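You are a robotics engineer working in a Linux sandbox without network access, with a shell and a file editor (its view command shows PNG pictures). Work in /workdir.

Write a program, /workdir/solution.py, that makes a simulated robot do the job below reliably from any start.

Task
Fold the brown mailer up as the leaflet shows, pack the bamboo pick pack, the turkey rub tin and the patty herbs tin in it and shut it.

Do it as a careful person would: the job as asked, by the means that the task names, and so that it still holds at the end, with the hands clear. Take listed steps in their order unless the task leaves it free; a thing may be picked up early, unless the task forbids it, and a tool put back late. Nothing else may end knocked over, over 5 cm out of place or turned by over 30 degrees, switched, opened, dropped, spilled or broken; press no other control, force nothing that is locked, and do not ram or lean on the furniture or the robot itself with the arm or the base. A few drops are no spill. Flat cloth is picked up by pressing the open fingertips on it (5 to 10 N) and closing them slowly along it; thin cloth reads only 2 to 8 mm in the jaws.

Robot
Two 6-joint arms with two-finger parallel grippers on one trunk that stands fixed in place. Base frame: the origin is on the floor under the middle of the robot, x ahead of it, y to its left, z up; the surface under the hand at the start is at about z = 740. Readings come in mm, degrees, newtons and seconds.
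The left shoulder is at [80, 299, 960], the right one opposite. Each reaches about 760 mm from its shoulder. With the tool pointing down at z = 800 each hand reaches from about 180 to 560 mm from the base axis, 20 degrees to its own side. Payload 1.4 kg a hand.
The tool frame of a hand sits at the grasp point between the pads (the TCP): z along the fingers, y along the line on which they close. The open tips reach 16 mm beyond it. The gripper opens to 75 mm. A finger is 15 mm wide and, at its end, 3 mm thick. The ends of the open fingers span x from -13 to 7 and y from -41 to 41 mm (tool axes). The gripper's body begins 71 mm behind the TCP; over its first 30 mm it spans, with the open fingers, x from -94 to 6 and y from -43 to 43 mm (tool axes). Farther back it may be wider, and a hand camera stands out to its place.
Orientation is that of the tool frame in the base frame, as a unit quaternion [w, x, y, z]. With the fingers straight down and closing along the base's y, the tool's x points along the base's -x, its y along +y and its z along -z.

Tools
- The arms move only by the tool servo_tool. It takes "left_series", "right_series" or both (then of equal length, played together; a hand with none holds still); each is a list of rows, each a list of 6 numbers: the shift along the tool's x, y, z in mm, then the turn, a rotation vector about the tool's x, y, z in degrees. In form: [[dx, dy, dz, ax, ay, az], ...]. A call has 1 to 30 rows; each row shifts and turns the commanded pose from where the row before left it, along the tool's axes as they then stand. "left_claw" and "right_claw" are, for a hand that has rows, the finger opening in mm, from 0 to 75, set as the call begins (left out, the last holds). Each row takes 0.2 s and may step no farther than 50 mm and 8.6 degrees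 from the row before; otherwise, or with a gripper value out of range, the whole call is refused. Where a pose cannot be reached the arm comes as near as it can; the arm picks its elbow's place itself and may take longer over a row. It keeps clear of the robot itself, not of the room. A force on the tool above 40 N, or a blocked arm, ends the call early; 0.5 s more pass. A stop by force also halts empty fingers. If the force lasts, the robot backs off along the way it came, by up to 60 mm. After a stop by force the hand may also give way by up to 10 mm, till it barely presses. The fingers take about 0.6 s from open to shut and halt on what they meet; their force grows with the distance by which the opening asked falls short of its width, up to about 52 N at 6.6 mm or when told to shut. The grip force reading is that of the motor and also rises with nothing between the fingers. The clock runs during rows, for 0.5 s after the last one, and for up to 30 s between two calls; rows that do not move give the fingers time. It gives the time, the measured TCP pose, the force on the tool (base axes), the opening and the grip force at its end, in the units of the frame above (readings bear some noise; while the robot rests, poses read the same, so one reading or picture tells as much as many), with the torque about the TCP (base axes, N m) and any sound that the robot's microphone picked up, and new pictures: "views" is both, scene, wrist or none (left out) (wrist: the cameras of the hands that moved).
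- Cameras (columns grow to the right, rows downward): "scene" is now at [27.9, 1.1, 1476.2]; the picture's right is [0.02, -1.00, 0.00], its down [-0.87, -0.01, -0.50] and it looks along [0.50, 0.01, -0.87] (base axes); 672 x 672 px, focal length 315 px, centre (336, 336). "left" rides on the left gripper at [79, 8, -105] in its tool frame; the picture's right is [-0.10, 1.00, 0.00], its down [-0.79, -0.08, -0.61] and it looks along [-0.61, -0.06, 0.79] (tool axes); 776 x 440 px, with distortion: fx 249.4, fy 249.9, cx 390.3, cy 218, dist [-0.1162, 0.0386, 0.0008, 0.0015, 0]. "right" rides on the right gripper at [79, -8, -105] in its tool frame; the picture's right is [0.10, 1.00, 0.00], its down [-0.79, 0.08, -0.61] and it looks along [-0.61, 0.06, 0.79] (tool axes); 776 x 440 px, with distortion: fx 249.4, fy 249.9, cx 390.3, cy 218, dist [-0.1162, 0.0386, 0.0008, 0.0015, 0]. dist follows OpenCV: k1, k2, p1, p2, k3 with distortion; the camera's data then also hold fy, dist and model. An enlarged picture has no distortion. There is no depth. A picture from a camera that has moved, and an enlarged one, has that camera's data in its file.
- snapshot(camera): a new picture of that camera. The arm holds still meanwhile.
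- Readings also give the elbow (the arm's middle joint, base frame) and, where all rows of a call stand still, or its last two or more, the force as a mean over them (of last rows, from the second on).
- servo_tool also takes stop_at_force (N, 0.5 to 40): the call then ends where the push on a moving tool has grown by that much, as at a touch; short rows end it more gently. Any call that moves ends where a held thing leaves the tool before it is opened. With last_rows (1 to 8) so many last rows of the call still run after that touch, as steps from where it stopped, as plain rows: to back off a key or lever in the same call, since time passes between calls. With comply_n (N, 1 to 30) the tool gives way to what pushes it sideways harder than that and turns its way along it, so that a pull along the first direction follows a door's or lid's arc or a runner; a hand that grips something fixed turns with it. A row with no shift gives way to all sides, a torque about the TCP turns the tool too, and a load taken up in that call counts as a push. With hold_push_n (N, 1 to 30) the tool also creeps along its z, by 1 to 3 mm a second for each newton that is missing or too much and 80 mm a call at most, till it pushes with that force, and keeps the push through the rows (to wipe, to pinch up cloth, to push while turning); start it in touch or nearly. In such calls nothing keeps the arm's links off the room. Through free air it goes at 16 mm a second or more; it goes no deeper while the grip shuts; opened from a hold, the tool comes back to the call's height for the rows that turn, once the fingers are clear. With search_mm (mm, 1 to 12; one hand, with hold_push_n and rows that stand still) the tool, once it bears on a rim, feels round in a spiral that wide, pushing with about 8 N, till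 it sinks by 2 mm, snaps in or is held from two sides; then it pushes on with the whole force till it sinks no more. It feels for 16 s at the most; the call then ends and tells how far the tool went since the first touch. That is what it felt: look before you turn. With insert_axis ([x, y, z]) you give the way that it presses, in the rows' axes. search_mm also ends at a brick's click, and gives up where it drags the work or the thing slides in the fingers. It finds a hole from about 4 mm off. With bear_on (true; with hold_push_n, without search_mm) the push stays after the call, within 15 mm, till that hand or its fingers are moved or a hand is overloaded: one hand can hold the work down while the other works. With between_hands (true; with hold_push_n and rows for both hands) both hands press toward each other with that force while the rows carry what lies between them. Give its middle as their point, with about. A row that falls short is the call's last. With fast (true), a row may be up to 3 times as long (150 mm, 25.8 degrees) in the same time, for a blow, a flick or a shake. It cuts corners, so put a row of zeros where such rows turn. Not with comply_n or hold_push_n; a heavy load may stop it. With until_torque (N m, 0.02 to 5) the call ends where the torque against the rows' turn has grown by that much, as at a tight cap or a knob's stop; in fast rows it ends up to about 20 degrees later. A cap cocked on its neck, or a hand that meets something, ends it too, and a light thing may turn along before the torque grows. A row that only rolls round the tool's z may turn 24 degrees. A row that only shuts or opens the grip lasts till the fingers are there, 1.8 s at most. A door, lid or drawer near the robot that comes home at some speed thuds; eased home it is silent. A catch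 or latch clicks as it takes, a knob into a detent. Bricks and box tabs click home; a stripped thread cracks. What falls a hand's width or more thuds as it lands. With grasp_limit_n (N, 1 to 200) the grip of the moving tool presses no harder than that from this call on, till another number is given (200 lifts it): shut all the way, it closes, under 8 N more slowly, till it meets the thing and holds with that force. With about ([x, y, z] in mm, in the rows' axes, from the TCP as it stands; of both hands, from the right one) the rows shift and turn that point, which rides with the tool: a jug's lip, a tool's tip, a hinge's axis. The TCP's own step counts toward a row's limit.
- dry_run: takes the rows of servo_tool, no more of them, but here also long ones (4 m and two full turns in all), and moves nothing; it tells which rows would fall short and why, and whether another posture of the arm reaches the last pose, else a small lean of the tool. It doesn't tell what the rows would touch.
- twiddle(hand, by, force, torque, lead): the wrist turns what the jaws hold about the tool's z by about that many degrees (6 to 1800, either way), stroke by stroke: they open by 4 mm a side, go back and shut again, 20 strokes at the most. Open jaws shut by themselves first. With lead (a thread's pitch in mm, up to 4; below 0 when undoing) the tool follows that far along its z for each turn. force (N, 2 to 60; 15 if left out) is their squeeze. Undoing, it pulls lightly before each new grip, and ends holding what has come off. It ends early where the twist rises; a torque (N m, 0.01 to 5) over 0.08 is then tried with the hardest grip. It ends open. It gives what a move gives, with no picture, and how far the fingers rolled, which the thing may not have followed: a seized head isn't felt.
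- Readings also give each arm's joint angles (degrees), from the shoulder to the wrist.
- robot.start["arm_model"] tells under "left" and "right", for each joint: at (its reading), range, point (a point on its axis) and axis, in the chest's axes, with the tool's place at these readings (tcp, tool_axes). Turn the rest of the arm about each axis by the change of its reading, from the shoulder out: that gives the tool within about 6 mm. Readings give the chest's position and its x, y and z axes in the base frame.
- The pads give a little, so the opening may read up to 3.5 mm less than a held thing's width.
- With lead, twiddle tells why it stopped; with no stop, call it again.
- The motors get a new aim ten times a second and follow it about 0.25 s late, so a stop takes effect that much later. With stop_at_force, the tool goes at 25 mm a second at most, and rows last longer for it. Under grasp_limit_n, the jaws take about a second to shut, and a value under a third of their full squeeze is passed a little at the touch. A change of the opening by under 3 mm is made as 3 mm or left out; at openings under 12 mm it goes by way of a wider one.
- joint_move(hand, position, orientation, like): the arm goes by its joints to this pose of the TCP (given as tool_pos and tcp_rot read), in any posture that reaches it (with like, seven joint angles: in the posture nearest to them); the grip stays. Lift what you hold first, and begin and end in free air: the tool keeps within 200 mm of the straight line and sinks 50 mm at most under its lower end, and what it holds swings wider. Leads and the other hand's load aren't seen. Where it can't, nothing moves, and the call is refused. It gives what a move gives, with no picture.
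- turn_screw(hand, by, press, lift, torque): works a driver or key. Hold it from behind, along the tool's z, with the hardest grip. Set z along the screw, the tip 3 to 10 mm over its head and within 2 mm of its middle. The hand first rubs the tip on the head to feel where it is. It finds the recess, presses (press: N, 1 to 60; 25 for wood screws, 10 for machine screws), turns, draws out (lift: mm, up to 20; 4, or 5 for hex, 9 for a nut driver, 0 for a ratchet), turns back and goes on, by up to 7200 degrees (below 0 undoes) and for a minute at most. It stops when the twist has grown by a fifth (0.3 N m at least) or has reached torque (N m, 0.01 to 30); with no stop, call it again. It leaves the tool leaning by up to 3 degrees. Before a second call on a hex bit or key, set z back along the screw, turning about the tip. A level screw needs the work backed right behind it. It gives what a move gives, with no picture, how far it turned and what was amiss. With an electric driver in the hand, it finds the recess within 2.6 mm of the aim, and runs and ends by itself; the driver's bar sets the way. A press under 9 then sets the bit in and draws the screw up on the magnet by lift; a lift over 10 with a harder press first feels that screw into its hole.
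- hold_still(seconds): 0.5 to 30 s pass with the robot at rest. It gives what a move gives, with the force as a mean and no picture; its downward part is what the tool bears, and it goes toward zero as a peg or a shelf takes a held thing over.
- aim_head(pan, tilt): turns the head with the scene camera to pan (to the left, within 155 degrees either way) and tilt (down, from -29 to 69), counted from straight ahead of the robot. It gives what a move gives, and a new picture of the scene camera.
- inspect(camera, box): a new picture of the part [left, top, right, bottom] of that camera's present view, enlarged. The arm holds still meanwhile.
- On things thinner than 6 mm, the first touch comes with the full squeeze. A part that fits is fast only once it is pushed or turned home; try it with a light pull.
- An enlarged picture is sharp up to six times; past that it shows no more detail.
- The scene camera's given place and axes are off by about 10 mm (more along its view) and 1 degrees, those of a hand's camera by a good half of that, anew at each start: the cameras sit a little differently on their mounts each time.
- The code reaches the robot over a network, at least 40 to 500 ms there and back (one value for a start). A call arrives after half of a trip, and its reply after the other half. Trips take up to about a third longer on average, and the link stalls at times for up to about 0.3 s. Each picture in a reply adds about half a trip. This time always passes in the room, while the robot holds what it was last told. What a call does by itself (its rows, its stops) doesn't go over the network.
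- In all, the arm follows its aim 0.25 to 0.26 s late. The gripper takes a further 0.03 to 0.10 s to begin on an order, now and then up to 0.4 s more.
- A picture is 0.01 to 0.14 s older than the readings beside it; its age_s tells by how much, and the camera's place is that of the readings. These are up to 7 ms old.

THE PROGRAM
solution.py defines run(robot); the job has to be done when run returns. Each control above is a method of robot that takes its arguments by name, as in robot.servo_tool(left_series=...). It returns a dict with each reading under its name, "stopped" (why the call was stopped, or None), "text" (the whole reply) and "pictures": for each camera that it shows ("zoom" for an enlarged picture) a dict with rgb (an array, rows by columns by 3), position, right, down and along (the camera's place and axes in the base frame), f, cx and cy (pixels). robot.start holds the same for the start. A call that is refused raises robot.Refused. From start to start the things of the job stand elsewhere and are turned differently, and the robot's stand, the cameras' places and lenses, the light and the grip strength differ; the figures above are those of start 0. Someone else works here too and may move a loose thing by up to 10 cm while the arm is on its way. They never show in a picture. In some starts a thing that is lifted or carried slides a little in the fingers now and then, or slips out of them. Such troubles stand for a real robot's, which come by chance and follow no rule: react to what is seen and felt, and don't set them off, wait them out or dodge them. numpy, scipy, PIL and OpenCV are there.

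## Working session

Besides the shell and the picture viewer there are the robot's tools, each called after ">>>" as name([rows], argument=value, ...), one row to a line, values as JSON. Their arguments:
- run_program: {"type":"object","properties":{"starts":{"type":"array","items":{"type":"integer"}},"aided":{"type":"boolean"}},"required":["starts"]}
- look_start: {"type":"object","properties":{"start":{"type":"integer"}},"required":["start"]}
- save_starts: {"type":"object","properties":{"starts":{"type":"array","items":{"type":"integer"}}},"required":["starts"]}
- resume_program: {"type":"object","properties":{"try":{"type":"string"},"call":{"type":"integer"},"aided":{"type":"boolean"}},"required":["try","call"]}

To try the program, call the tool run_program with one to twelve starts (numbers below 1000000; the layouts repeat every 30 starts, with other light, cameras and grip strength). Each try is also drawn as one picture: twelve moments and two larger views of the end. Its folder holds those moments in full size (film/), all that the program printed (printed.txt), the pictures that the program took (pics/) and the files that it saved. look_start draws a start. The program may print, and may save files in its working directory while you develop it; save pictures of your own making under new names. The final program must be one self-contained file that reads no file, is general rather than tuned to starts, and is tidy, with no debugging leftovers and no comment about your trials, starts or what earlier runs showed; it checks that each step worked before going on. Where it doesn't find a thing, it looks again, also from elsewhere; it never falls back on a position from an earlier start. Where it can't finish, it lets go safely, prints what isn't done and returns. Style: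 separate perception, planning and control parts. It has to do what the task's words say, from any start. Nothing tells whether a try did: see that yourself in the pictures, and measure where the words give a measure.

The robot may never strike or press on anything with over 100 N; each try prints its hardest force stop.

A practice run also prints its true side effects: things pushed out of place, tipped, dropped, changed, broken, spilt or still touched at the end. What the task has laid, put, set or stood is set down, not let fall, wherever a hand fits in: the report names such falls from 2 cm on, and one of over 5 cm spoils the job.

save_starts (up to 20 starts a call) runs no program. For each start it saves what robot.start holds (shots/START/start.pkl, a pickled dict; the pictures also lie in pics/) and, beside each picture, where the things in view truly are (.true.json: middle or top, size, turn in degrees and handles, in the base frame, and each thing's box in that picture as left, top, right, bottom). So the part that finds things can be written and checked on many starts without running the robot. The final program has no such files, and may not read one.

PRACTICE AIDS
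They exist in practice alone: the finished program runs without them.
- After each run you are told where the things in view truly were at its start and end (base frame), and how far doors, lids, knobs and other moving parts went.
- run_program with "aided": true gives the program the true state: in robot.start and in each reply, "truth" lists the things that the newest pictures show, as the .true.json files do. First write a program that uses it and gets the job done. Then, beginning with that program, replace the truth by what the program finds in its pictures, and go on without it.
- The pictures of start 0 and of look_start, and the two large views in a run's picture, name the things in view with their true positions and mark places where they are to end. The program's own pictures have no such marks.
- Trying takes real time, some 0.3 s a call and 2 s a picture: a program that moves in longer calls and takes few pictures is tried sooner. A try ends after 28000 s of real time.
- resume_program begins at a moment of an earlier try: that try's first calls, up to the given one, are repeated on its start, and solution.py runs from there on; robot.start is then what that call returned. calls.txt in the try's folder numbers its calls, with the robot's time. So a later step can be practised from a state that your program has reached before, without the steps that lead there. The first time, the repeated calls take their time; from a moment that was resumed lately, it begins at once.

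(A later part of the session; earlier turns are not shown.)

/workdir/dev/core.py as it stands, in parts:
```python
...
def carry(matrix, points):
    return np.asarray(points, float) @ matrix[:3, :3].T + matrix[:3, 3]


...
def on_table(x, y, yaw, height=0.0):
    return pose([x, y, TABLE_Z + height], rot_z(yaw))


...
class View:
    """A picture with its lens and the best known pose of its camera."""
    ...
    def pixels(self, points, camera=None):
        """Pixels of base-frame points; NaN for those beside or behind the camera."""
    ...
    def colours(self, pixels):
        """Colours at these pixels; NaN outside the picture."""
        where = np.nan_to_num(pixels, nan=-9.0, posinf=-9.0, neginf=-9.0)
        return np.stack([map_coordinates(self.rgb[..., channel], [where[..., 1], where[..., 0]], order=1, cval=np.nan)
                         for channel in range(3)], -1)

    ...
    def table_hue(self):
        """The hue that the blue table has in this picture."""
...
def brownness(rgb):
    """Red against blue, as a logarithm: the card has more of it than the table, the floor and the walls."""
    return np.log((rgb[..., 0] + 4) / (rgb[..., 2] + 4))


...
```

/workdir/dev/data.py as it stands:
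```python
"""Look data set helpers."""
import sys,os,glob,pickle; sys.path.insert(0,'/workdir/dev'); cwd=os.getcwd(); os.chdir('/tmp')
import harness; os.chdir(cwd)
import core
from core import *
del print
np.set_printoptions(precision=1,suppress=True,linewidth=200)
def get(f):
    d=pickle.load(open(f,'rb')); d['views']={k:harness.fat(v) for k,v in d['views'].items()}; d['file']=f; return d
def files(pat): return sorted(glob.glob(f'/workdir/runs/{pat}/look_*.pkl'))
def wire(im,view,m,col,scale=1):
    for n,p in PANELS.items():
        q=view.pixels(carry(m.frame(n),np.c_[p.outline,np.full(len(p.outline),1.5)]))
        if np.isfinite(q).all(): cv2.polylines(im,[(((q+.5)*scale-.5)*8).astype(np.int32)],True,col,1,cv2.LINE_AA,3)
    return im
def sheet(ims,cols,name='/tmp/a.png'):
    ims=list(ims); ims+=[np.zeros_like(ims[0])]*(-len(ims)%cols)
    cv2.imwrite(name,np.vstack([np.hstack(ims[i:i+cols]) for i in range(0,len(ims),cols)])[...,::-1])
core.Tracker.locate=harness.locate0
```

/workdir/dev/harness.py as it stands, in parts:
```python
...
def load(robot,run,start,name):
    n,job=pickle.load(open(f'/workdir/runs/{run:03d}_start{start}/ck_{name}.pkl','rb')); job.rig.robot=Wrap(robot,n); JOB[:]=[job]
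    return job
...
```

>>> run_program(starts=[0,5,8,28,2,11], aided=true)

```text
start 0: the program ran to its end; ended at 419 s after 319 calls; force stops 1, the hardest at 40 N; side effects: none; picture: runs/061_start0/film.png
truly, at the start (base frame, mm): brown mailer middle [405.0, 183.0, 741.0], turned 162.0 degrees; bamboo pick pack middle [307.0, -386.0, 749.0], turned 104.0 degrees; brown mailer inside top [404.0, 180.0, 743.0], turned 162.0 degrees; turkey rub tin middle [460.0, 465.0, 750.0], turned 68.0 degrees; patty herbs tin middle [254.0, 386.0, 750.0], turned 116.0 degrees; brown mailer right lid wing middle [247.0, 50.0, 741.0], turned to 0.0 degrees (shut 90.0, open 0.0); brown mailer right front ear middle [317.0, 302.0, 741.0], turned to -0.0 degrees (shut 90.0, open 0.0); brown mailer right wall top middle [248.0, 233.0, 741.0], turned to 0.0 degrees (shut 90.0, open 0.0); brown mailer right outer wall middle [281.0, 223.0, 741.0], turned to -0.0 degrees (shut 90.0, open 0.0); brown mailer lid middle [352.0, 17.0, 741.0], turned to -0.0 degrees (shut 90.0, open 0.0); brown mailer right inner wall middle [216.0, 244.0, 741.0], turned to 0.0 degrees (shut 90.0, open 0.0); brown mailer tuck flap middle [327.0, -62.0, 741.0], turned to -0.0 degrees (shut 90.0, open 0.0); brown mailer right back ear middle [265.0, 137.0, 741.0], turned to 0.0 degrees (shut 90.0, open 0.0); brown mailer back wall middle [379.0, 99.0, 741.0], turned to -0.0 degrees (shut 90.0, open 0.0); brown mailer front wall middle [432.0, 267.0, 741.0], turned to 0.0 degrees (shut 90.0, open 0.0); brown mailer left lid wing middle [457.0, -17.0, 741.0], turned to 0.0 degrees (shut 90.0, open 0.0)
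truly, at the end (base frame, mm): brown mailer middle [295.0, 4.0, 742.0], turned -95.0 degrees; bamboo pick pack middle [307.0, -386.0, 749.0], turned 104.0 degrees; brown mailer inside top [299.0, 3.0, 743.0], turned -95.0 degrees; turkey rub tin middle [460.0, 465.0, 750.0], turned 68.0 degrees; patty herbs tin middle [326.0, 392.0, 750.0], turned 112.0 degrees; brown mailer left inner wall middle [311.0, 202.0, 742.0], turned to 0.0 degrees (shut 90.0, open 0.0); brown mailer right inner wall middle [279.0, -195.0, 742.0], turned to 0.0 degrees (shut 90.0, open 0.0); brown mailer right lid wing middle [370.0, -113.0, 857.0], turned to 1.3 degrees (shut 90.0, open 0.0); brown mailer left wall top middle [308.0, 168.0, 742.0], turned to 0.0 degrees (shut 90.0, open 0.0); brown mailer right wall top middle [282.0, -161.0, 742.0], turned to -0.0 degrees (shut 90.0, open 0.0); brown mailer left lid wing middle [384.0, 107.0, 857.0], turned to 11.1 degrees (shut 90.0, open 0.0); brown mailer right back ear middle [349.0, -121.0, 771.0], turned to 0.5 degrees (shut 90.0, open 0.0); brown mailer left outer wall middle [305.0, 133.0, 742.0], turned to 0.0 degrees (shut 90.0, open 0.0); brown mailer left front ear middle [218.0, 130.0, 742.0], turned to 0.0 degrees (shut 90.0, open 0.0); brown mailer right outer wall middle [284.0, -126.0, 742.0], turned to 0.0 degrees (shut 90.0, open 0.0); brown mailer left back ear middle [368.0, 118.0, 771.0], turned to -0.2 degrees (shut 90.0, open 0.0)
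truly, parts that move: brown mailer right lid wing turns from 90 (shut) to 0 (open) degrees: 0 at the start, 0 to 1.3 on the way, 1.3 at the end; brown mailer right front ear turns from 90 (shut) to 0 (open) degrees: -0 at the start, -0 to 0.9 on the way, 0.5 at the end; brown mailer right wall top turns from 90 (shut) to 0 (open) degrees: 0 at the start, 0 to 0 on the way, -0 at the end; brown mailer right outer wall turns from 90 (shut) to 0 (open) degrees: -0 at the start, -0 to 0.8 on the way, 0 at the end; brown mailer lid turns from 90 (shut) to 0 (open) degrees: -0 at the start, -0 to 5.2 on the way, 1.3 at the end; brown mailer right inner wall turns from 90 (shut) to 0 (open) degrees: 0 at the start, 0 to 0 on the way, 0 at the end; brown mailer tuck flap turns from 90 (shut) to 0 (open) degrees: -0 at the start, -0 to -0 on the way, 0 at the end; brown mailer right back ear turns from 90 (shut) to 0 (open) degrees: 0 at the start, -0.2 to 0.5 on the way, 0.5 at the end
FAILED 4 fold the back and front walls

start 5: the program ran to its end; ended at 462 s after 360 calls; force stops 0; side effects: none; picture: runs/061_start5/film.png
truly, at the start (base frame, mm): brown mailer middle [437.0, -40.0, 741.0], turned -177.0 degrees; bamboo pick pack middle [281.0, -362.0, 749.0], turned 81.0 degrees; brown mailer inside top [437.0, -44.0, 743.0], turned -177.0 degrees; turkey rub tin middle [516.0, 178.0, 750.0], turned 57.0 degrees; patty herbs tin middle [360.0, 211.0, 750.0], turned -125.0 degrees; brown mailer right front ear middle [312.0, 40.0, 741.0], turned to -0.0 degrees (shut 90.0, open 0.0); brown mailer right back ear middle [322.0, -133.0, 741.0], turned to 0.0 degrees (shut 90.0, open 0.0); brown mailer right lid wing middle [336.0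, -221.0, 741.0], turned to 0.0 degrees (shut 90.0, open 0.0); brown mailer right wall top middle [272.0, -49.0, 741.0], turned to 0.0 degrees (shut 90.0, open 0.0); brown mailer right outer wall middle [307.0, -47.0, 741.0], turned to -0.0 degrees (shut 90.0, open 0.0); brown mailer right inner wall middle [238.0, -51.0, 741.0], turned to 0.0 degrees (shut 90.0, open 0.0); brown mailer back wall middle [441.0, -128.0, 741.0], turned to -0.0 degrees (shut 90.0, open 0.0); brown mailer front wall middle [432.0, 47.0, 741.0], turned to 0.0 degrees (shut 90.0, open 0.0); brown mailer lid middle [446.0, -214.0, 741.0], turned to -0.0 degrees (shut 90.0, open 0.0); brown mailer tuck flap middle [451.0, -297.0, 741.0], turned to -0.0 degrees (shut 90.0, open 0.0); brown mailer left lid wing middle [556.0, -209.0, 741.0], turned to 0.0 degrees (shut 90.0, open 0.0)
truly, at the end (base frame, mm): brown mailer middle [366.0, -144.0, 742.0], turned -128.0 degrees; bamboo pick pack middle [314.0, -423.0, 749.0], turned 72.0 degrees; brown mailer inside top [369.0, -147.0, 743.0], turned -128.0 degrees; turkey rub tin middle [517.0, 382.0, 750.0], turned 82.0 degrees; patty herbs tin middle [335.0, 385.0, 750.0], turned -91.0 degrees; brown mailer right lid wing middle [382.0, -295.0, 850.0], turned to 0.1 degrees (shut 90.0, open 0.0); brown mailer right inner wall middle [245.0, -302.0, 743.0], turned to 0.0 degrees (shut 90.0, open 0.0); brown mailer right back ear middle [353.0, -283.0, 768.0], turned to -21.0 degrees (shut 90.0, open 0.0); brown mailer right wall top middle [266.0, -275.0, 742.0], turned to -0.0 degrees (shut 90.0, open 0.0); brown mailer right outer wall middle [287.0, -247.0, 742.0], turned to 0.0 degrees (shut 90.0, open 0.0); brown mailer tuck flap middle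 [482.0, -233.0, 920.0], turned to 0.0 degrees (shut 90.0, open 0.0); brown mailer lid middle [449.0, -207.0, 849.0], turned to -12.9 degrees (shut 90.0, open 0.0); brown mailer right front ear middle [224.0, -187.0, 742.0], turned to 0.0 degrees (shut 90.0, open 0.0); brown mailer back wall middle [419.0, -185.0, 772.0], turned to 72.2 degrees (shut 90.0, open 0.0); brown mailer front wall middle [297.0, -91.0, 742.0], turned to 0.0 degrees (shut 90.0, open 0.0); brown mailer left lid wing middle [517.0, -121.0, 848.0], turned to -2.8 degrees (shut 90.0, open 0.0)
truly, parts that move: brown mailer right front ear turns from 90 (shut) to 0 (open) degrees: -0 at the start, -0 to -0 on the way, 0 at the end; brown mailer right back ear turns from 90 (shut) to 0 (open) degrees: 0 at the start, -49.8 to 0.2 on the way, -21 at the end; brown mailer right lid wing turns from 90 (shut) to 0 (open) degrees: 0 at the start, 0 to 0.1 on the way, 0.1 at the end; brown mailer right wall top turns from 90 (shut) to 0 (open) degrees: 0 at the start, 0 to 0 on the way, -0 at the end; brown mailer right outer wall turns from 90 (shut) to 0 (open) degrees: -0 at the start, -0 to -0 on the way, 0 at the end; brown mailer right inner wall turns from 90 (shut) to 0 (open) degrees: 0 at the start, 0 to 0 on the way, 0 at the end; brown mailer back wall turns from 90 (shut) to 0 (open) degrees: -0 at the start, -0 to 154.3 on the way, 72.2 at the end; brown mailer front wall turns from 90 (shut) to 0 (open) degrees: 0 at the start, 0 to 0 on the way, 0 at the end
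FAILED 4 fold the back and front walls

start 8: the program ran to its end; ended at 349 s after 236 calls; force stops 0; side effects: none; picture: runs/061_start8/film.png
truly, at the start (base frame, mm): brown mailer middle [329.0, 107.0, 741.0], turned -101.0 degrees; bamboo pick pack middle [495.0, -155.0, 749.0], turned -100.0 degrees; brown mailer inside top [333.0, 106.0, 743.0], turned -101.0 degrees; turkey rub tin middle [416.0, 393.0, 750.0], turned 94.0 degrees; patty herbs tin middle [311.0, 419.0, 750.0], turned -155.0 degrees; brown mailer right outer wall middle [304.0, -21.0, 741.0], turned to -0.0 degrees (shut 90.0, open 0.0); brown mailer right front ear middle [221.0, 5.0, 741.0], turned to -0.0 degrees (shut 90.0, open 0.0); brown mailer right wall top middle [298.0, -55.0, 741.0], turned to 0.0 degrees (shut 90.0, open 0.0); brown mailer left inner wall middle [367.0, 302.0, 741.0], turned to 0.0 degrees (shut 90.0, open 0.0); brown mailer left wall top middle [360.0, 269.0, 741.0], turned to 0.0 degrees (shut 90.0, open 0.0); brown mailer right inner wall middle [291.0, -89.0, 741.0], turned to 0.0 degrees (shut 90.0, open 0.0); brown mailer left outer wall middle [354.0, 234.0, 741.0], turned to -0.0 degrees (shut 90.0, open 0.0); brown mailer front wall middle [243.0, 123.0, 741.0], turned to 0.0 degrees (shut 90.0, open 0.0); brown mailer right back ear middle [391.0, -28.0, 741.0], turned to 0.0 degrees (shut 90.0, open 0.0); brown mailer left front ear middle [267.0, 241.0, 741.0], turned to -0.0 degrees (shut 90.0, open 0.0); brown mailer back wall middle [416.0, 90.0, 741.0], turned to -0.0 degrees (shut 90.0, open 0.0)
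truly, at the end (base frame, mm): brown mailer middle [370.0, -109.0, 742.0], turned -123.0 degrees; bamboo pick pack middle [457.0, -412.0, 749.0], turned -123.0 degrees; brown mailer inside top [373.0, -112.0, 743.0], turned -123.0 degrees; turkey rub tin middle [416.0, 393.0, 750.0], turned 94.0 degrees; patty herbs tin middle [311.0, 419.0, 750.0], turned -155.0 degrees; brown mailer right lid wing middle [398.0, -259.0, 849.0], turned to 0.1 degrees (shut 90.0, open 0.0); brown mailer right inner wall middle [261.0, -276.0, 742.0], turned to 0.0 degrees (shut 90.0, open 0.0); brown mailer right back ear middle [367.0, -249.0, 768.0], turned to -19.0 degrees (shut 90.0, open 0.0); brown mailer right wall top middle [280.0, -248.0, 742.0], turned to -0.0 degrees (shut 90.0, open 0.0); brown mailer right outer wall middle [299.0, -218.0, 742.0], turned to -0.0 degrees (shut 90.0, open 0.0); brown mailer tuck flap middle [494.0, -190.0, 919.0], turned to 0.0 degrees (shut 90.0, open 0.0); brown mailer lid middle [458.0, -167.0, 848.0], turned to -12.8 degrees (shut 90.0, open 0.0); brown mailer right front ear middle [232.0, -163.0, 742.0], turned to 0.1 degrees (shut 90.0, open 0.0); brown mailer back wall middle [426.0, -146.0, 772.0], turned to 71.5 degrees (shut 90.0, open 0.0); brown mailer front wall middle [296.0, -61.0, 742.0], turned to 0.0 degrees (shut 90.0, open 0.0); brown mailer left lid wing middle [519.0, -75.0, 848.0], turned to -2.0 degrees (shut 90.0, open 0.0)
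truly, parts that move: brown mailer right outer wall turns from 90 (shut) to 0 (open) degrees: -0 at the start, -0 to -0 on the way, -0 at the end; brown mailer right front ear turns from 90 (shut) to 0 (open) degrees: -0 at the start, -0 to 0.1 on the way, 0.1 at the end; brown mailer right wall top turns from 90 (shut) to 0 (open) degrees: 0 at the start, 0 to 0 on the way, -0 at the end; brown mailer left inner wall turns from 90 (shut) to 0 (open) degrees: 0 at the start, 0 to 0 on the way, 0 at the end; brown mailer left wall top turns from 90 (shut) to 0 (open) degrees: 0 at the start, 0 to 0 on the way, -0 at the end; brown mailer right inner wall turns from 90 (shut) to 0 (open) degrees: 0 at the start, 0 to 0 on the way, 0 at the end; brown mailer left outer wall turns from 90 (shut) to 0 (open) degrees: -0 at the start, -0 to 0.7 on the way, 0.3 at the end; brown mailer front wall turns from 90 (shut) to 0 (open) degrees: 0 at the start, 0 to 0 on the way, 0 at the end
FAILED 4 fold the back and front walls

start 28: the program ran to its end; ended at 9 s after 12 calls; force stops 0; side effects: none; picture: runs/061_start28/film.png
truly, at the start (base frame, mm): brown mailer middle [480.0, -184.0, 741.0], turned -17.0 degrees; bamboo pick pack middle [472.0, -413.0, 749.0], turned -5.0 degrees; brown mailer inside top [481.0, -180.0, 743.0], turned -17.0 degrees; turkey rub tin middle [510.0, 186.0, 750.0], turned 139.0 degrees; patty herbs tin middle [324.0, 172.0, 750.0], turned -38.0 degrees; brown mailer left lid wing middle [425.0, 16.0, 741.0], turned to 0.0 degrees (shut 90.0, open 0.0); brown mailer left back ear middle [390.0, -66.0, 741.0], turned to 0.0 degrees (shut 90.0, open 0.0); brown mailer left front ear middle [340.0, -232.0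, 741.0], turned to -0.0 degrees (shut 90.0, open 0.0); brown mailer left outer wall middle [356.0, -146.0, 741.0], turned to -0.0 degrees (shut 90.0, open 0.0); brown mailer left wall top middle [322.0, -136.0, 741.0], turned to -0.0 degrees (shut 90.0, open 0.0); brown mailer left inner wall middle [290.0, -126.0, 741.0], turned to 0.0 degrees (shut 90.0, open 0.0); brown mailer front wall middle [454.0, -268.0, 741.0], turned to 0.0 degrees (shut 90.0, open 0.0); brown mailer lid middle [531.0, -17.0, 741.0], turned to -0.0 degrees (shut 90.0, open 0.0); brown mailer tuck flap middle [555.0, 62.0, 741.0], turned to -0.0 degrees (shut 90.0, open 0.0); brown mailer back wall middle [506.0, -99.0, 741.0], turned to -0.0 degrees (shut 90.0, open 0.0); brown mailer right front ear middle [570.0, -302.0, 741.0], turned to -0.0 degrees (shut 90.0, open 0.0)
truly, at the end (base frame, mm): brown mailer middle [480.0, -184.0, 741.0], turned -17.0 degrees; bamboo pick pack middle [472.0, -413.0, 749.0], turned -5.0 degrees; brown mailer inside top [481.0, -180.0, 743.0], turned -17.0 degrees; turkey rub tin middle [510.0, 186.0, 750.0], turned 139.0 degrees; patty herbs tin middle [324.0, 172.0, 750.0], turned -38.0 degrees; brown mailer left front ear middle [340.0, -232.0, 741.0], turned to -0.0 degrees (shut 90.0, open 0.0); brown mailer front wall middle [454.0, -268.0, 741.0], turned to 0.0 degrees (shut 90.0, open 0.0); brown mailer left outer wall middle [356.0, -146.0, 741.0], turned to -0.0 degrees (shut 90.0, open 0.0); brown mailer left wall top middle [322.0, -136.0, 741.0], turned to -0.0 degrees (shut 90.0, open 0.0); brown mailer left inner wall middle [290.0, -126.0, 741.0], turned to 0.0 degrees (shut 90.0, open 0.0); brown mailer right front ear middle [570.0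, -302.0, 741.0], turned to -0.0 degrees (shut 90.0, open 0.0); brown mailer left back ear middle [390.0, -66.0, 741.0], turned to 0.0 degrees (shut 90.0, open 0.0); brown mailer right outer wall middle [604.0, -222.0, 741.0], turned to -0.0 degrees (shut 90.0, open 0.0); brown mailer back wall middle [506.0, -99.0, 741.0], turned to -0.0 degrees (shut 90.0, open 0.0)
truly, parts that move: brown mailer left lid wing turns from 90 (shut) to 0 (open) degrees: 0 at the start, 0 to 0 on the way, 0 at the end; brown mailer left back ear turns from 90 (shut) to 0 (open) degrees: 0 at the start, 0 to 0 on the way, 0 at the end; brown mailer left front ear turns from 90 (shut) to 0 (open) degrees: -0 at the start, -0 to -0 on the way, -0 at the end; brown mailer left outer wall turns from 90 (shut) to 0 (open) degrees: -0 at the start, -0 to -0 on the way, -0 at the end; brown mailer left wall top turns from 90 (shut) to 0 (open) degrees: -0 at the start, -0 to -0 on the way, -0 at the end; brown mailer left inner wall turns from 90 (shut) to 0 (open) degrees: 0 at the start, 0 to 0 on the way, 0 at the end; brown mailer front wall turns from 90 (shut) to 0 (open) degrees: 0 at the start, 0 to 0 on the way, 0 at the end; brown mailer lid turns from 90 (shut) to 0 (open) degrees: -0 at the start, -0 to -0 on the way, -0 at the end
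FAILED 0 calibrate the cameras

start 2: the program ran to its end; ended at 109 s after 70 calls; force stops 0; side effects: none; picture: runs/061_start2/film.png
truly, at the start (base frame, mm): brown mailer middle [402.0, 73.0, 741.0], turned -95.0 degrees; bamboo pick pack middle [683.0, -179.0, 749.0], turned 89.0 degrees; brown mailer inside top [406.0, 73.0, 743.0], turned -95.0 degrees; turkey rub tin middle [555.0, 317.0, 750.0], turned 122.0 degrees; patty herbs tin middle [694.0, 239.0, 750.0], turned -56.0 degrees; brown mailer right front ear middle [305.0, -39.0, 741.0], turned to -0.0 degrees (shut 90.0, open 0.0); brown mailer left inner wall middle [419.0, 272.0, 741.0], turned to 0.0 degrees (shut 90.0, open 0.0); brown mailer right wall top middle [388.0, -91.0, 741.0], turned to 0.0 degrees (shut 90.0, open 0.0); brown mailer left wall top middle [416.0, 238.0, 741.0], turned to 0.0 degrees (shut 90.0, open 0.0); brown mailer right inner wall middle [385.0, -125.0, 741.0], turned to 0.0 degrees (shut 90.0, open 0.0); brown mailer left front ear middle [326.0, 200.0, 741.0], turned to -0.0 degrees (shut 90.0, open 0.0); brown mailer right outer wall middle [391.0, -56.0, 741.0], turned to -0.0 degrees (shut 90.0, open 0.0); brown mailer left outer wall middle [413.0, 203.0, 741.0], turned to -0.0 degrees (shut 90.0, open 0.0); brown mailer right back ear middle [478.0, -54.0, 741.0], turned to 0.0 degrees (shut 90.0, open 0.0); brown mailer left back ear middle [499.0, 185.0, 741.0], turned to 0.0 degrees (shut 90.0, open 0.0); brown mailer front wall middle [315.0, 81.0, 741.0], turned to -0.0 degrees (shut 90.0, open 0.0)
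truly, at the end (base frame, mm): brown mailer middle [402.0, 73.0, 741.0], turned -95.0 degrees; bamboo pick pack middle [683.0, -179.0, 749.0], turned 89.0 degrees; brown mailer inside top [406.0, 73.0, 743.0], turned -95.0 degrees; turkey rub tin middle [555.0, 317.0, 750.0], turned 122.0 degrees; patty herbs tin middle [694.0, 239.0, 750.0], turned -56.0 degrees; brown mailer left inner wall middle [419.0, 272.0, 741.0], turned to 0.0 degrees (shut 90.0, open 0.0); brown mailer left front ear middle [326.0, 200.0, 741.0], turned to -0.0 degrees (shut 90.0, open 0.0); brown mailer left wall top middle [416.0, 238.0, 741.0], turned to 0.0 degrees (shut 90.0, open 0.0); brown mailer left outer wall middle [413.0, 203.0, 741.0], turned to -0.0 degrees (shut 90.0, open 0.0); brown mailer right inner wall middle [385.0, -125.0, 741.0], turned to 0.0 degrees (shut 90.0, open 0.0); brown mailer left back ear middle [499.0, 185.0, 741.0], turned to 0.0 degrees (shut 90.0, open 0.0); brown mailer front wall middle [315.0, 81.0, 741.0], turned to -0.0 degrees (shut 90.0, open 0.0); brown mailer right wall top middle [388.0, -91.0, 741.0], turned to 0.0 degrees (shut 90.0, open 0.0); brown mailer right front ear middle [305.0, -39.0, 741.0], turned to -0.0 degrees (shut 90.0, open 0.0); brown mailer right outer wall middle [391.0, -56.0, 741.0], turned to -0.0 degrees (shut 90.0, open 0.0)
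truly, parts that move: brown mailer right front ear turns from 90 (shut) to 0 (open) degrees: -0 at the start, -0 to -0 on the way, -0 at the end; brown mailer left inner wall turns from 90 (shut) to 0 (open) degrees: 0 at the start, 0 to 0 on the way, 0 at the end; brown mailer right wall top turns from 90 (shut) to 0 (open) degrees: 0 at the start, 0 to 0 on the way, 0 at the end; brown mailer left wall top turns from 90 (shut) to 0 (open) degrees: 0 at the start, 0 to 0 on the way, 0 at the end; brown mailer right inner wall turns from 90 (shut) to 0 (open) degrees: 0 at the start, 0 to 0 on the way, 0 at the end; brown mailer left front ear turns from 90 (shut) to 0 (open) degrees: -0 at the start, -0 to -0 on the way, -0 at the end; brown mailer right outer wall turns from 90 (shut) to 0 (open) degrees: -0 at the start, -0 to -0 on the way, -0 at the end; brown mailer left outer wall turns from 90 (shut) to 0 (open) degrees: -0 at the start, -0 to -0 on the way, -0 at the end
FAILED 0 calibrate the cameras

start 11: the program ran to its end; ended at 626 s after 468 calls; force stops 0; side effects: none; picture: runs/061_start11/film.png
truly, at the start (base frame, mm): brown mailer middle [452.0, 11.0, 741.0], turned -74.0 degrees; bamboo pick pack middle [562.0, -300.0, 749.0], turned 132.0 degrees; brown mailer inside top [456.0, 12.0, 743.0], turned -74.0 degrees; turkey rub tin middle [592.0, 252.0, 750.0], turned -80.0 degrees; patty herbs tin middle [520.0, 358.0, 750.0], turned 161.0 degrees; brown mailer right front ear middle [402.0, -129.0, 741.0], turned to -0.0 degrees (shut 90.0, open 0.0); brown mailer front wall middle [368.0, -14.0, 741.0], turned to 0.0 degrees (shut 90.0, open 0.0); brown mailer right outer wall middle [488.0, -114.0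, 741.0], turned to -0.0 degrees (shut 90.0, open 0.0); brown mailer right wall top middle [498.0, -147.0, 741.0], turned to 0.0 degrees (shut 90.0, open 0.0); brown mailer left front ear middle [335.0, 102.0, 741.0], turned to -0.0 degrees (shut 90.0, open 0.0); brown mailer right inner wall middle [508.0, -180.0, 741.0], turned to 0.0 degrees (shut 90.0, open 0.0); brown mailer right back ear middle [569.0, -80.0, 741.0], turned to 0.0 degrees (shut 90.0, open 0.0); brown mailer left outer wall middle [416.0, 136.0, 741.0], turned to -0.0 degrees (shut 90.0, open 0.0); brown mailer back wall middle [537.0, 36.0, 741.0], turned to -0.0 degrees (shut 90.0, open 0.0); brown mailer left wall top middle [406.0, 169.0, 741.0], turned to 0.0 degrees (shut 90.0, open 0.0); brown mailer left back ear middle [501.0, 150.0, 741.0], turned to 0.0 degrees (shut 90.0, open 0.0)
truly, at the end (base frame, mm): brown mailer middle [486.0, -10.0, 741.0], turned -93.0 degrees; bamboo pick pack middle [516.0, -9.0, 752.0], turned -92.0 degrees; brown mailer inside top [490.0, -10.0, 743.0], turned -93.0 degrees; turkey rub tin middle [459.0, -46.0, 753.0], turned -77.0 degrees; patty herbs tin middle [460.0, 28.0, 753.0], turned 150.0 degrees; brown mailer right wall top middle [481.0, -105.0, 805.0], turned to 79.7 degrees (shut 90.0, open 0.0); brown mailer right outer wall middle [481.0, -108.0, 773.0], turned to 89.6 degrees (shut 90.0, open 0.0); brown mailer left wall top middle [491.0, 86.0, 805.0], turned to 80.5 degrees (shut 90.0, open 0.0); brown mailer right lid wing middle [480.0, -91.0, 790.0], turned to 103.3 degrees (shut 90.0, open 0.0); brown mailer right inner wall middle [482.0, -101.0, 775.0], turned to 99.5 degrees (shut 90.0, open 0.0); brown mailer left outer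 wall middle [491.0, 89.0, 773.0], turned to 89.6 degrees (shut 90.0, open 0.0); brown mailer left lid wing middle [488.0, 73.0, 790.0], turned to 102.1 degrees (shut 90.0, open 0.0); brown mailer left inner wall middle [491.0, 82.0, 775.0], turned to 98.8 degrees (shut 90.0, open 0.0)
truly, parts that move: brown mailer right front ear turns from 90 (shut) to 0 (open) degrees: -0 at the start, -0 to 163 on the way, 89.5 at the end; brown mailer front wall turns from 90 (shut) to 0 (open) degrees: 0 at the start, 0 to 90.5 on the way, 89.3 at the end; brown mailer right outer wall turns from 90 (shut) to 0 (open) degrees: -0 at the start, -0 to 90.4 on the way, 89.6 at the end; brown mailer right wall top turns from 90 (shut) to 0 (open) degrees: 0 at the start, 0 to 94.6 on the way, 79.7 at the end; brown mailer left front ear turns from 90 (shut) to 0 (open) degrees: -0 at the start, -0 to 165.1 on the way, 89.5 at the end; brown mailer right inner wall turns from 90 (shut) to 0 (open) degrees: 0 at the start, 0 to 110.5 on the way, 99.5 at the end; brown mailer right back ear turns from 90 (shut) to 0 (open) degrees: 0 at the start, -43.8 to 159.8 on the way, 89.5 at the end; brown mailer left outer wall turns from 90 (shut) to 0 (open) degrees: -0 at the start, -0 to 90.4 on the way, 89.6 at the end
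```

```bash
cd /workdir; for s in 28 2; do echo "--- $s"; grep -E '^===|Trying|!!|FAILED|EXC|^cal|While' runs/061_start$s/log.txt | cut -c1-200; done; for s in 0 5 8 11; do echo "--- $s"; grep -E '^===|Trying|!!|FAILED|EXC|^cal|While|ERR|^front' runs/061_start$s/log.txt | cut -c1-210; done
```

```text
--- 28
=== 0 calibrate the cameras call 0
Trying to calibrate the cameras: the flat mailer was not found
Trying to calibrate the cameras: the flat mailer was not found
FAILED 0 calibrate the cameras
--- 2
=== 0 calibrate the cameras call 0
Trying to calibrate the cameras: a hand camera did not see the mailer
Trying to calibrate the cameras: a hand camera did not see the mailer
FAILED 0 calibrate the cameras
--- 0
=== 0 calibrate the cameras call 0
cal 7 of 12 tips 10 rms [1.  1.  0.7 0.3 0.3 0.6] scene [-6.2 15.6  6.7 -0.8 -1.4 -0.4] [ 0.  -0.1 -0.   0.5  0.3  0.1]
=== 1 find the things call 31
front 185.0 home 420.0 flat 330.0 {'tur': array([466. , 457.5]), 'pat': array([258.6, 382.9]), 'bam': array([ 300.2, -394.6])}
=== 2 lay the mailer ready call 36
=== 3 calibrate at the place of work call 181
cal 14 of 26 tips 22 rms [1.  1.  0.7 0.6 0.5 0.7] scene [-2.6 13.   8.3 -0.5 -1.2 -0.4] [ 0.2  0.5  0.7  1.8  1.8  0.5 -0.2 -0.6 -0.7 -2.  -1.4 -0.5]
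=== 4 fold the back and front walls call 216
  !! 251 servo_tool stopped in row 1 (left hand): the force on the tool passed its limit at 40 N (the readings are from after the stop); the commanded pose is now the measured one []
Trying to fold the back and front walls: a move was cut short (stopped in row 1 (left hand): the force on the tool passed its limit at 40 N (the readings are from after the stop); the commanded pose is now the 
310 LOOK fold_long_walls>overfold_back_wall:1980 [347.9 -95.8] -100.1  B118 w-36 | off 106 a0.81 ERR w-+36 L-5 t=400 real=483
Trying to fold the back and front walls: the left hand can't reach [338.  49. 810.]
FAILED 4 fold the back and front walls
--- 5
=== 0 calibrate the cameras call 0
cal 6 of 13 tips 11 rms [1.  1.2 0.5 0.4 0.3 0.6] scene [ 7.9  4.5 -2.8 -1.1 -0.7  1.8] [-0.  -0.   0.   0.3  0.  -0.1]
=== 1 find the things call 33
front 185.0 home 420.0 flat 370.0 {'tur': array([514.3, 189.9]), 'pat': array([356.9, 218.5]), 'bam': array([ 291.7, -356.2])}
=== 2 lay the mailer ready call 38
=== 3 calibrate at the place of work call 189
cal 13 of 27 tips 25 rms [1.3 1.2 0.7 0.7 0.5 0.6] scene [12.1  4.2  1.8 -1.  -0.2  1.9] [-0.9  0.3  2.2  0.7  2.6 -0.2  0.9 -0.3 -2.2 -0.1 -2.   0.1]
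=== 4 fold the back and front walls call 224
289 LOOK fold_long_walls>overfold_back_wall:1980 [356.2 -94.7] -102.0  B118 w-50 | off 101 a0.40 ERR w-+48 L-5 [ 1.3  8.2 -0.  -0.   0.  -0.3] t=364 real=426
Trying to fold the back and front walls: the left hand can't reach [493. 159. 843.]
308 LOOK fold_long_walls:2029 [ 348.1 -107.4] -101.7  B87 L-11 | off 8 a0.82 ERR be++21 t=399 real=481
312 LOOK take_flat_wing>hold:1803 [ 348.1 -107.6] -101.7  B87 L-11 | off 0 a0.79 ERR be++21 be-+23 t=403 real=486
318 LOOK take_flat_wing>hold:1810 [ 348.1 -107.6] -101.7  B81 L-12 | off 0 a0.84 ERR be++22 be-+23 t=408 real=491
328 LOOK fold_long_walls>take_flat_wing:1946 [ 354.1 -111.2] -106.5  B75 L-12 | off 15 a0.83 ERR be++22 be-+22 t=421 real=503
339 LOOK fold_long_walls>take_flat_wing:1946 [ 359.1 -118.8] -112.6  B73 L-12 | off 20 a0.86 ERR be++22 be-+17 t=432 real=513
350 LOOK fold_long_walls>take_flat_wing:1946 [ 364.3 -127. ] -118.8  B72 L-11 | off 21 a0.86 ERR be++20 be-+14 t=444 real=524
Trying to fold the back and front walls: the left hand can't reach [519. -83. 874.]
While letting go: the left hand can't reach [515. -99. 888.]
FAILED 4 fold the back and front walls
--- 8
=== 0 calibrate the cameras call 0
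cal 7 of 13 tips 12 rms [1.  1.4 0.7 0.6 0.5 0.7] scene [ 6.1  0.5  6.3  1.3 -0.  -0.9] [-0.  -0.  -0.  -0.2 -0.1  0.1]
=== 1 find the things call 33
front 190.0 home 420.0 flat 345.0 {'tur': array([422.9, 390.8]), 'pat': array([317.5, 418.1]), 'bam': array([ 495. , -160.7])}
=== 2 lay the mailer ready call 38
=== 3 calibrate at the place of work call 74
cal 14 of 27 tips 24 rms [1.1 1.4 0.6 0.5 0.4 0.7] scene [ 5.8  3.3  7.4  1.1  0.  -0.8] [-0.6  0.5  0.7 -1.1  0.3 -0.4  0.6 -0.5 -0.7  0.7 -0.5  0.3]
=== 4 fold the back and front walls call 109
158 LOOK fold_long_walls>overfold_back_wall:1980 [366.7 -80. ] -89.8  B120 L9 w-48 | off 67 a0.12 ERR w-+49 L+5 [13.   8.8 -0.   0.  -0.   8.5] t=236 real=271
159 LOOK fold_long_walls>overfold_back_wall:1980 [352.4 -89.1] -98.6  B132 L8 w-8 | off 98 a0.91 ERR w-+9 t=236 real=277
Trying to fold the back and front walls: the left hand can't reach [491. 150. 833.]
177 LOOK fold_long_walls:2029 [343.5 -88.2] -99.3  B86 L-11 | off 10 a0.83 ERR be++20 t=272 real=330
181 LOOK take_flat_wing>hold:1803 [343.4 -88.3] -99.3  B86 L-11 | off 0 a0.79 ERR be++19 be-+20 t=277 real=335
187 LOOK take_flat_wing>hold:1810 [343.4 -88.3] -99.3  B79 L-11 | off 0 a0.81 ERR be++20 be-+20 t=283 real=341
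196 LOOK fold_long_walls>take_flat_wing:1946 [349.7 -89.9] -103.5  B74 L-11 | off 14 a0.80 ERR be++19 be-+19 t=296 real=353
206 LOOK fold_long_walls>take_flat_wing:1946 [356.8 -96.4] -109.7  B72 L-10 | off 20 a0.79 ERR be++18 be-+15 t=308 real=366
218 LOOK fold_long_walls>take_flat_wing:1946 [ 364.2 -102.9] -116.2  B70 L-9 be--5 | off 21 a0.79 ERR be++17 be-+11 t=321 real=379
229 LOOK fold_long_walls>take_flat_wing:1946 [ 370.5 -113.1] -123.5  B70 L-11 be--14 | off 25 a0.83 ERR be++17 t=334 real=391
Trying to fold the back and front walls: the wing could not be lifted
FAILED 4 fold the back and front walls
--- 11
=== 0 calibrate the cameras call 0
cal 7 of 13 tips 12 rms [5.8 3.4 6.7 3.1 5.4 0.8] scene [-1.1  3.6  1.   0.2  0.4  0.3] [-0.  -0.  -0.   0.  -0.1 -0. ]
=== 1 find the things call 33
front 295.0 home 420.0 flat 420.0 {'tur': array([583.9, 262.2]), 'pat': array([510.1, 368.6]), 'bam': array([ 560.3, -292.1])}
=== 2 lay the mailer ready call 38
=== 3 calibrate at the place of work call 84
cal 12 of 25 tips 26 rms [5.1 2.8 5.5 2.3 4.3 0.7] scene [-4.9  2.2  1.4  0.3  0.4 -0.3] [ 0.3  0.3  0.1  0.4  0.3  0.5 -0.3 -0.3 -0.1 -0.4 -0.3 -0.5]
=== 4 fold the back and front walls call 119
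179 LOOK fold_long_walls>overfold_back_wall:1980 [396.2 -81.8] -84.1  B137 | off 28 a0.90 ERR w-+7 t=229 real=270
201 LOOK fold_long_walls>raise_front_wall:2025 [422.4   4.6] -80.2  F78 B78 L-10 be--14 | off 7 a0.89 ERR be++13 t=268 real=344
=== 5 fold the left ears call 201
209 LOOK fold_ears>fold_ear:2082 [424.1   2.3] -81.4  F77 B78 L-10 be--15 fe-82 | off 5 a0.87 ERR be++12 t=282 real=377
218 LOOK fold_ears>fold_ear:2082 [422.9   2. ] -81.1  F77 B76 L-9 be-82 fe-82 | off 2 a0.86 ERR be++13 t=300 real=415
=== 6 fold the right ears call 218
=== 7 fold the right side wall call 248
255 LOOK fold_side>heel:2108 [424.8   5.5] -88.8  F88 B78 L-10 be+82 be-80 fe+82 fe-79 o+15 | off 9 a0.87 ERR fe--4 t=357 real=548
=== 8 fold the left side wall call 281
=== 9 pack the bamboo pick pack call 312
=== 10 pack the turkey rub tin call 346
=== 11 pack the patty herbs tin call 375
=== 12 shut the lid call 402
440 LOOK shut>lower_lid:2318 [471.7  -1.7] -82.4  F90 B92 L57 T-5 w+175 w-175 | off 9 a0.78 ERR L+4 t=590 real=950
446 LOOK shut:2360 [472.   -1.4] -82.6  F90 B92 L57 T-5 w+176 w-84 | off 1 a0.78 ERR w--18 L+4 t=594 real=960
454 LOOK shut>tuck_in:2331 [478.9  -7.4] -91.9  F89 B91 L73 T24 w+175 w-84 | off 25 a0.71 ERR T-80 L+7 w--18 t=605 real=988
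462 LOOK shut>press_lid_home:2341 [479.6  -8.8] -92.4  F89 B92 L70 T23 w+105 w-84 | off 2 a0.63 ERR T-81 w--18 t=616 real=1008
```

```bash
cd /workdir && ls runs/061_start28/pics | head; ls runs/061_start2/pics | tr '\n' ' ' | cut -c1-600; cat tools/mont.py
```

```text
000_left.json
000_left.png
000_right.json
000_right.png
000_scene.json
000_scene.png
002_scene.json
002_scene.png
003_scene.json
003_scene.png
000_left.json 000_left.png 000_right.json 000_right.png 000_scene.json 000_scene.png 002_scene.json 002_scene.png 003_zoom.json 003_zoom.png 005_left.json 005_left.png 008_left.json 008_left.png 010_left.json 010_left.png 013_left.json 013_left.png 015_left.json 015_left.png 018_left.json 018_left.png 020_left.json 020_left.png 024_right.json 024_right.png 027_right.json 027_right.png 029_right.json 029_right.png 032_right.json 032_right.png 034_right.json 034_right.png 037_right.json 037_right.png 039_scene.json 039_scene.png 040_zoom.json 040_zoom.png 045_scene.json 045_scene.png 046_zoom.js
import sys
from PIL import Image, ImageDraw
import os
cols=int(sys.argv[1]); w=int(sys.argv[2]); fs=sys.argv[3:]
ims=[Image.open(f).convert('RGB') for f in fs]
ims=[im.resize((w,int(im.height*w/im.width)),Image.LANCZOS) for im in ims]
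rows=[ims[i:i+cols] for i in range(0,len(ims),cols)]
H=[max(i.height for i in r) for r in rows]
W=Image.new('RGB',(cols*w,sum(H)))
k=0
for j,r in enumerate(rows):
    for i,im in enumerate(r):
        ImageDraw.Draw(im).text((3,3),os.path.basename(fs[k])[:-4],fill=(255,255,0)); k+=1
        W.paste(im,(i*w,sum(H[:j])))
W.save('/tmp/a.png')
```

```bash
cd /workdir && python3 tools/mont.py 3 450 runs/061_start28/pics/002_scene.png runs/061_start2/pics/00{2_scene,3_zoom}.png runs/061_start2/pics/{005_left,010_left,015_left,024_right,029_right,034_right}.png
```

```text
(no output)
```

View /tmp/a.png

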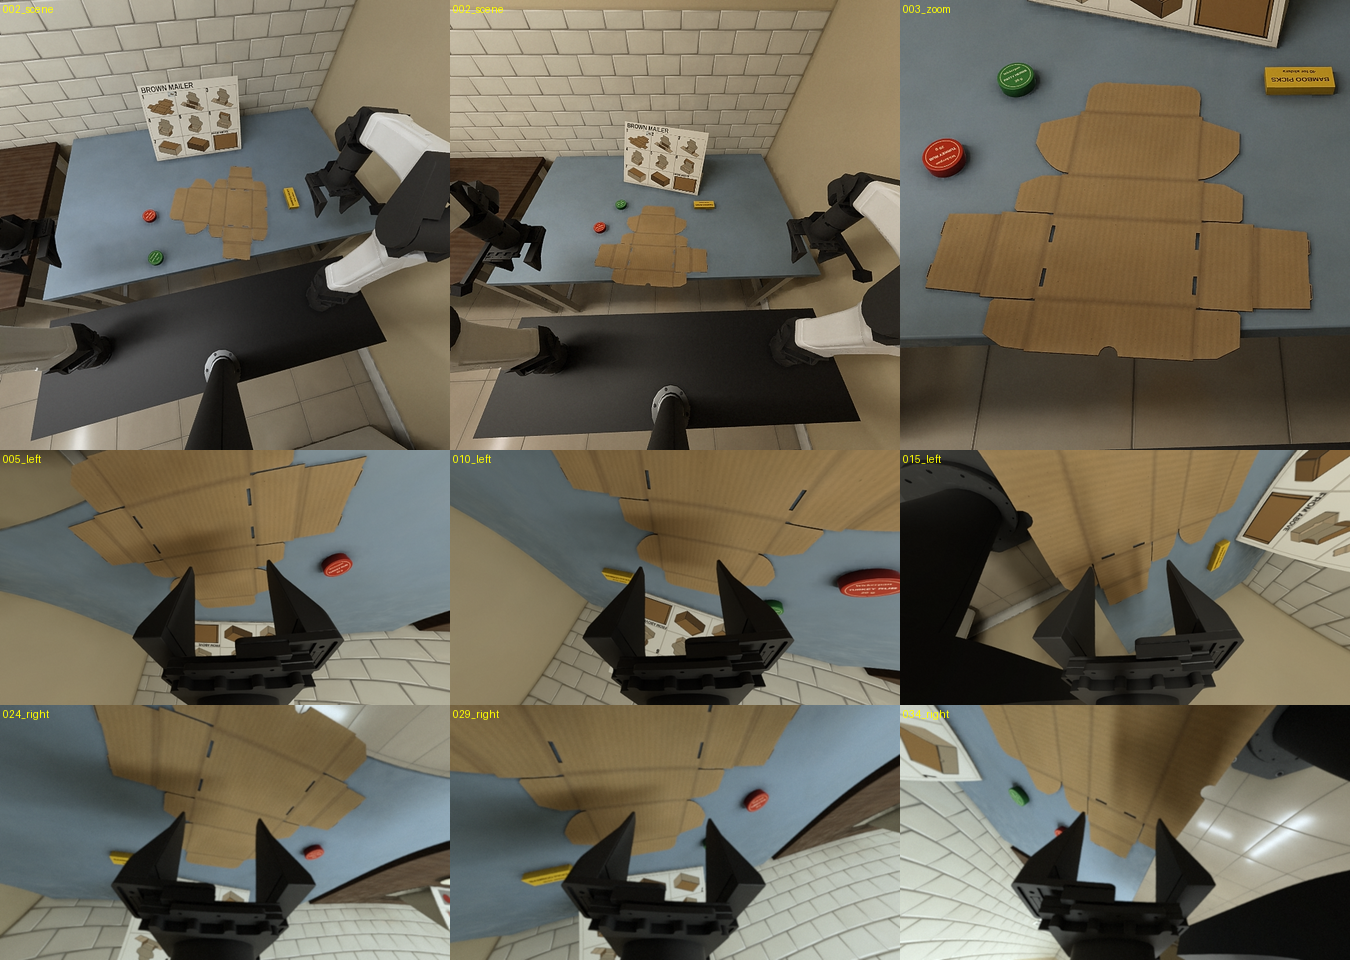

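```bash
cd /workdir && cat > /tmp/c.py <<'E'
import sys,json; sys.path.insert(0,'/workdir/dev')
from data import *
o=[]
for s in range(32):
    st=pickle.load(open(f'/workdir/shots/{s}/start.pkl','rb')); tr={}
    for f in glob.glob(f'/workdir/shots/{s}/pics/*.true.json'): tr.update({t['name']:t for t in json.load(open(f))['things']})
    P=on_table(*tr['brown mailer']['centre'][:2],tr['brown mailer']['yaw']); r=[]
    for k,p in st['pictures'].items():
        v=View(p,k); b=brownness(v.colours(v.pixels(carry(P,[(x,y,3) for x in range(-60,61,10) for y in range(-80,240,10)])))); t=v.table_hue@[1,-1]
        r.append(f'{k[0]} {t:.2f} {np.nanpercentile(b,60)-t:.2f}' if np.isfinite(b).sum()>50 else f'{k[0]} {t:.2f} --')
    o.append(f'{s}: '+' '.join(r))
for i in range(0,32,2): print(o[i],' | ',o[i+1])
E
python3 /tmp/c.py; grep -n "warmth\|CARD_HUE" src/*.py
```

```text
0: s -0.11 0.89 r -0.08 0.86 l -0.10 0.88  |  1: s -0.08 0.86 r -0.06 0.84 l -0.06 0.81
2: s -0.07 0.82 r -0.23 0.78 l -0.13 0.80  |  3: s 0.03 0.88 r -0.04 0.82 l -0.03 0.88
4: s -0.08 0.90 r -0.07 0.88 l -0.09 0.88  |  5: s -0.07 0.92 r -0.02 0.88 l -0.06 0.89
6: s 0.02 0.81 r 0.08 0.81 l 0.02 0.80  |  7: s -0.05 0.91 r 0.02 0.89 l -0.08 0.88
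8: s -0.10 0.87 r -0.05 0.80 l -0.09 0.88  |  9: s 0.02 0.88 r -0.01 0.85 l 0.09 0.88
10: s 0.03 0.87 r 0.01 0.84 l 0.03 0.90  |  11: s -0.15 0.84 r -0.09 0.79 l -0.04 0.81
12: s -0.19 0.89 r -0.23 0.88 l -0.08 0.89  |  13: s -0.05 0.84 r -0.04 0.82 l -0.01 0.81
14: s 0.16 0.91 r 0.04 0.83 l -0.02 0.87  |  15: s 0.00 0.90 r -0.02 0.79 l -0.02 0.84
16: s -0.03 0.88 r 0.06 0.84 l 0.08 0.84  |  17: s -0.04 0.88 r -0.08 0.85 l -0.06 0.87
18: s -0.07 0.85 r -0.02 0.86 l -0.07 0.88  |  19: s -0.01 0.88 r -0.05 0.85 l 0.01 0.85
20: s -0.08 0.80 r -0.13 0.79 l -0.14 0.79  |  21: s -0.03 0.79 r 0.05 0.77 l -0.02 0.78
22: s -0.06 0.75 r 0.02 0.87 l 0.01 0.90  |  23: s -0.15 0.88 r -0.11 0.83 l -0.15 0.90
24: s -0.12 0.87 r -0.14 0.82 l -0.16 0.88  |  25: s -0.01 0.87 r 0.03 0.78 l -0.00 0.69
26: s -0.08 0.86 r -0.23 0.80 l -0.06 0.80  |  27: s -0.11 0.82 r -0.12 0.81 l -0.04 0.78
28: s -0.18 0.82 r -0.13 0.83 l -0.21 0.83  |  29: s -0.01 0.78 r -0.03 0.79 l -0.03 0.85
30: s -0.03 0.90 r -0.05 0.84 l -0.03 0.88  |  31: s -0.14 0.84 r -0.18 0.83 l -0.13 0.78
src/30_camera.py:66:        heat = warmth(rgb)
src/30_camera.py:75:CARD_HUE = np.array([0.30, -0.54])
src/30_camera.py:88:def warmth(rgb):
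src/32_blank.py:40:        heat, green = warmth(rgb), (rgb[..., 1] - rgb[..., 2]) / (rgb[..., 0] - rgb[..., 2] + 1e-3)
src/32_blank.py:84:        red, heat, light = rgb[..., 0] - rgb[..., 2], warmth(rgb), rgb.mean(-1)
```

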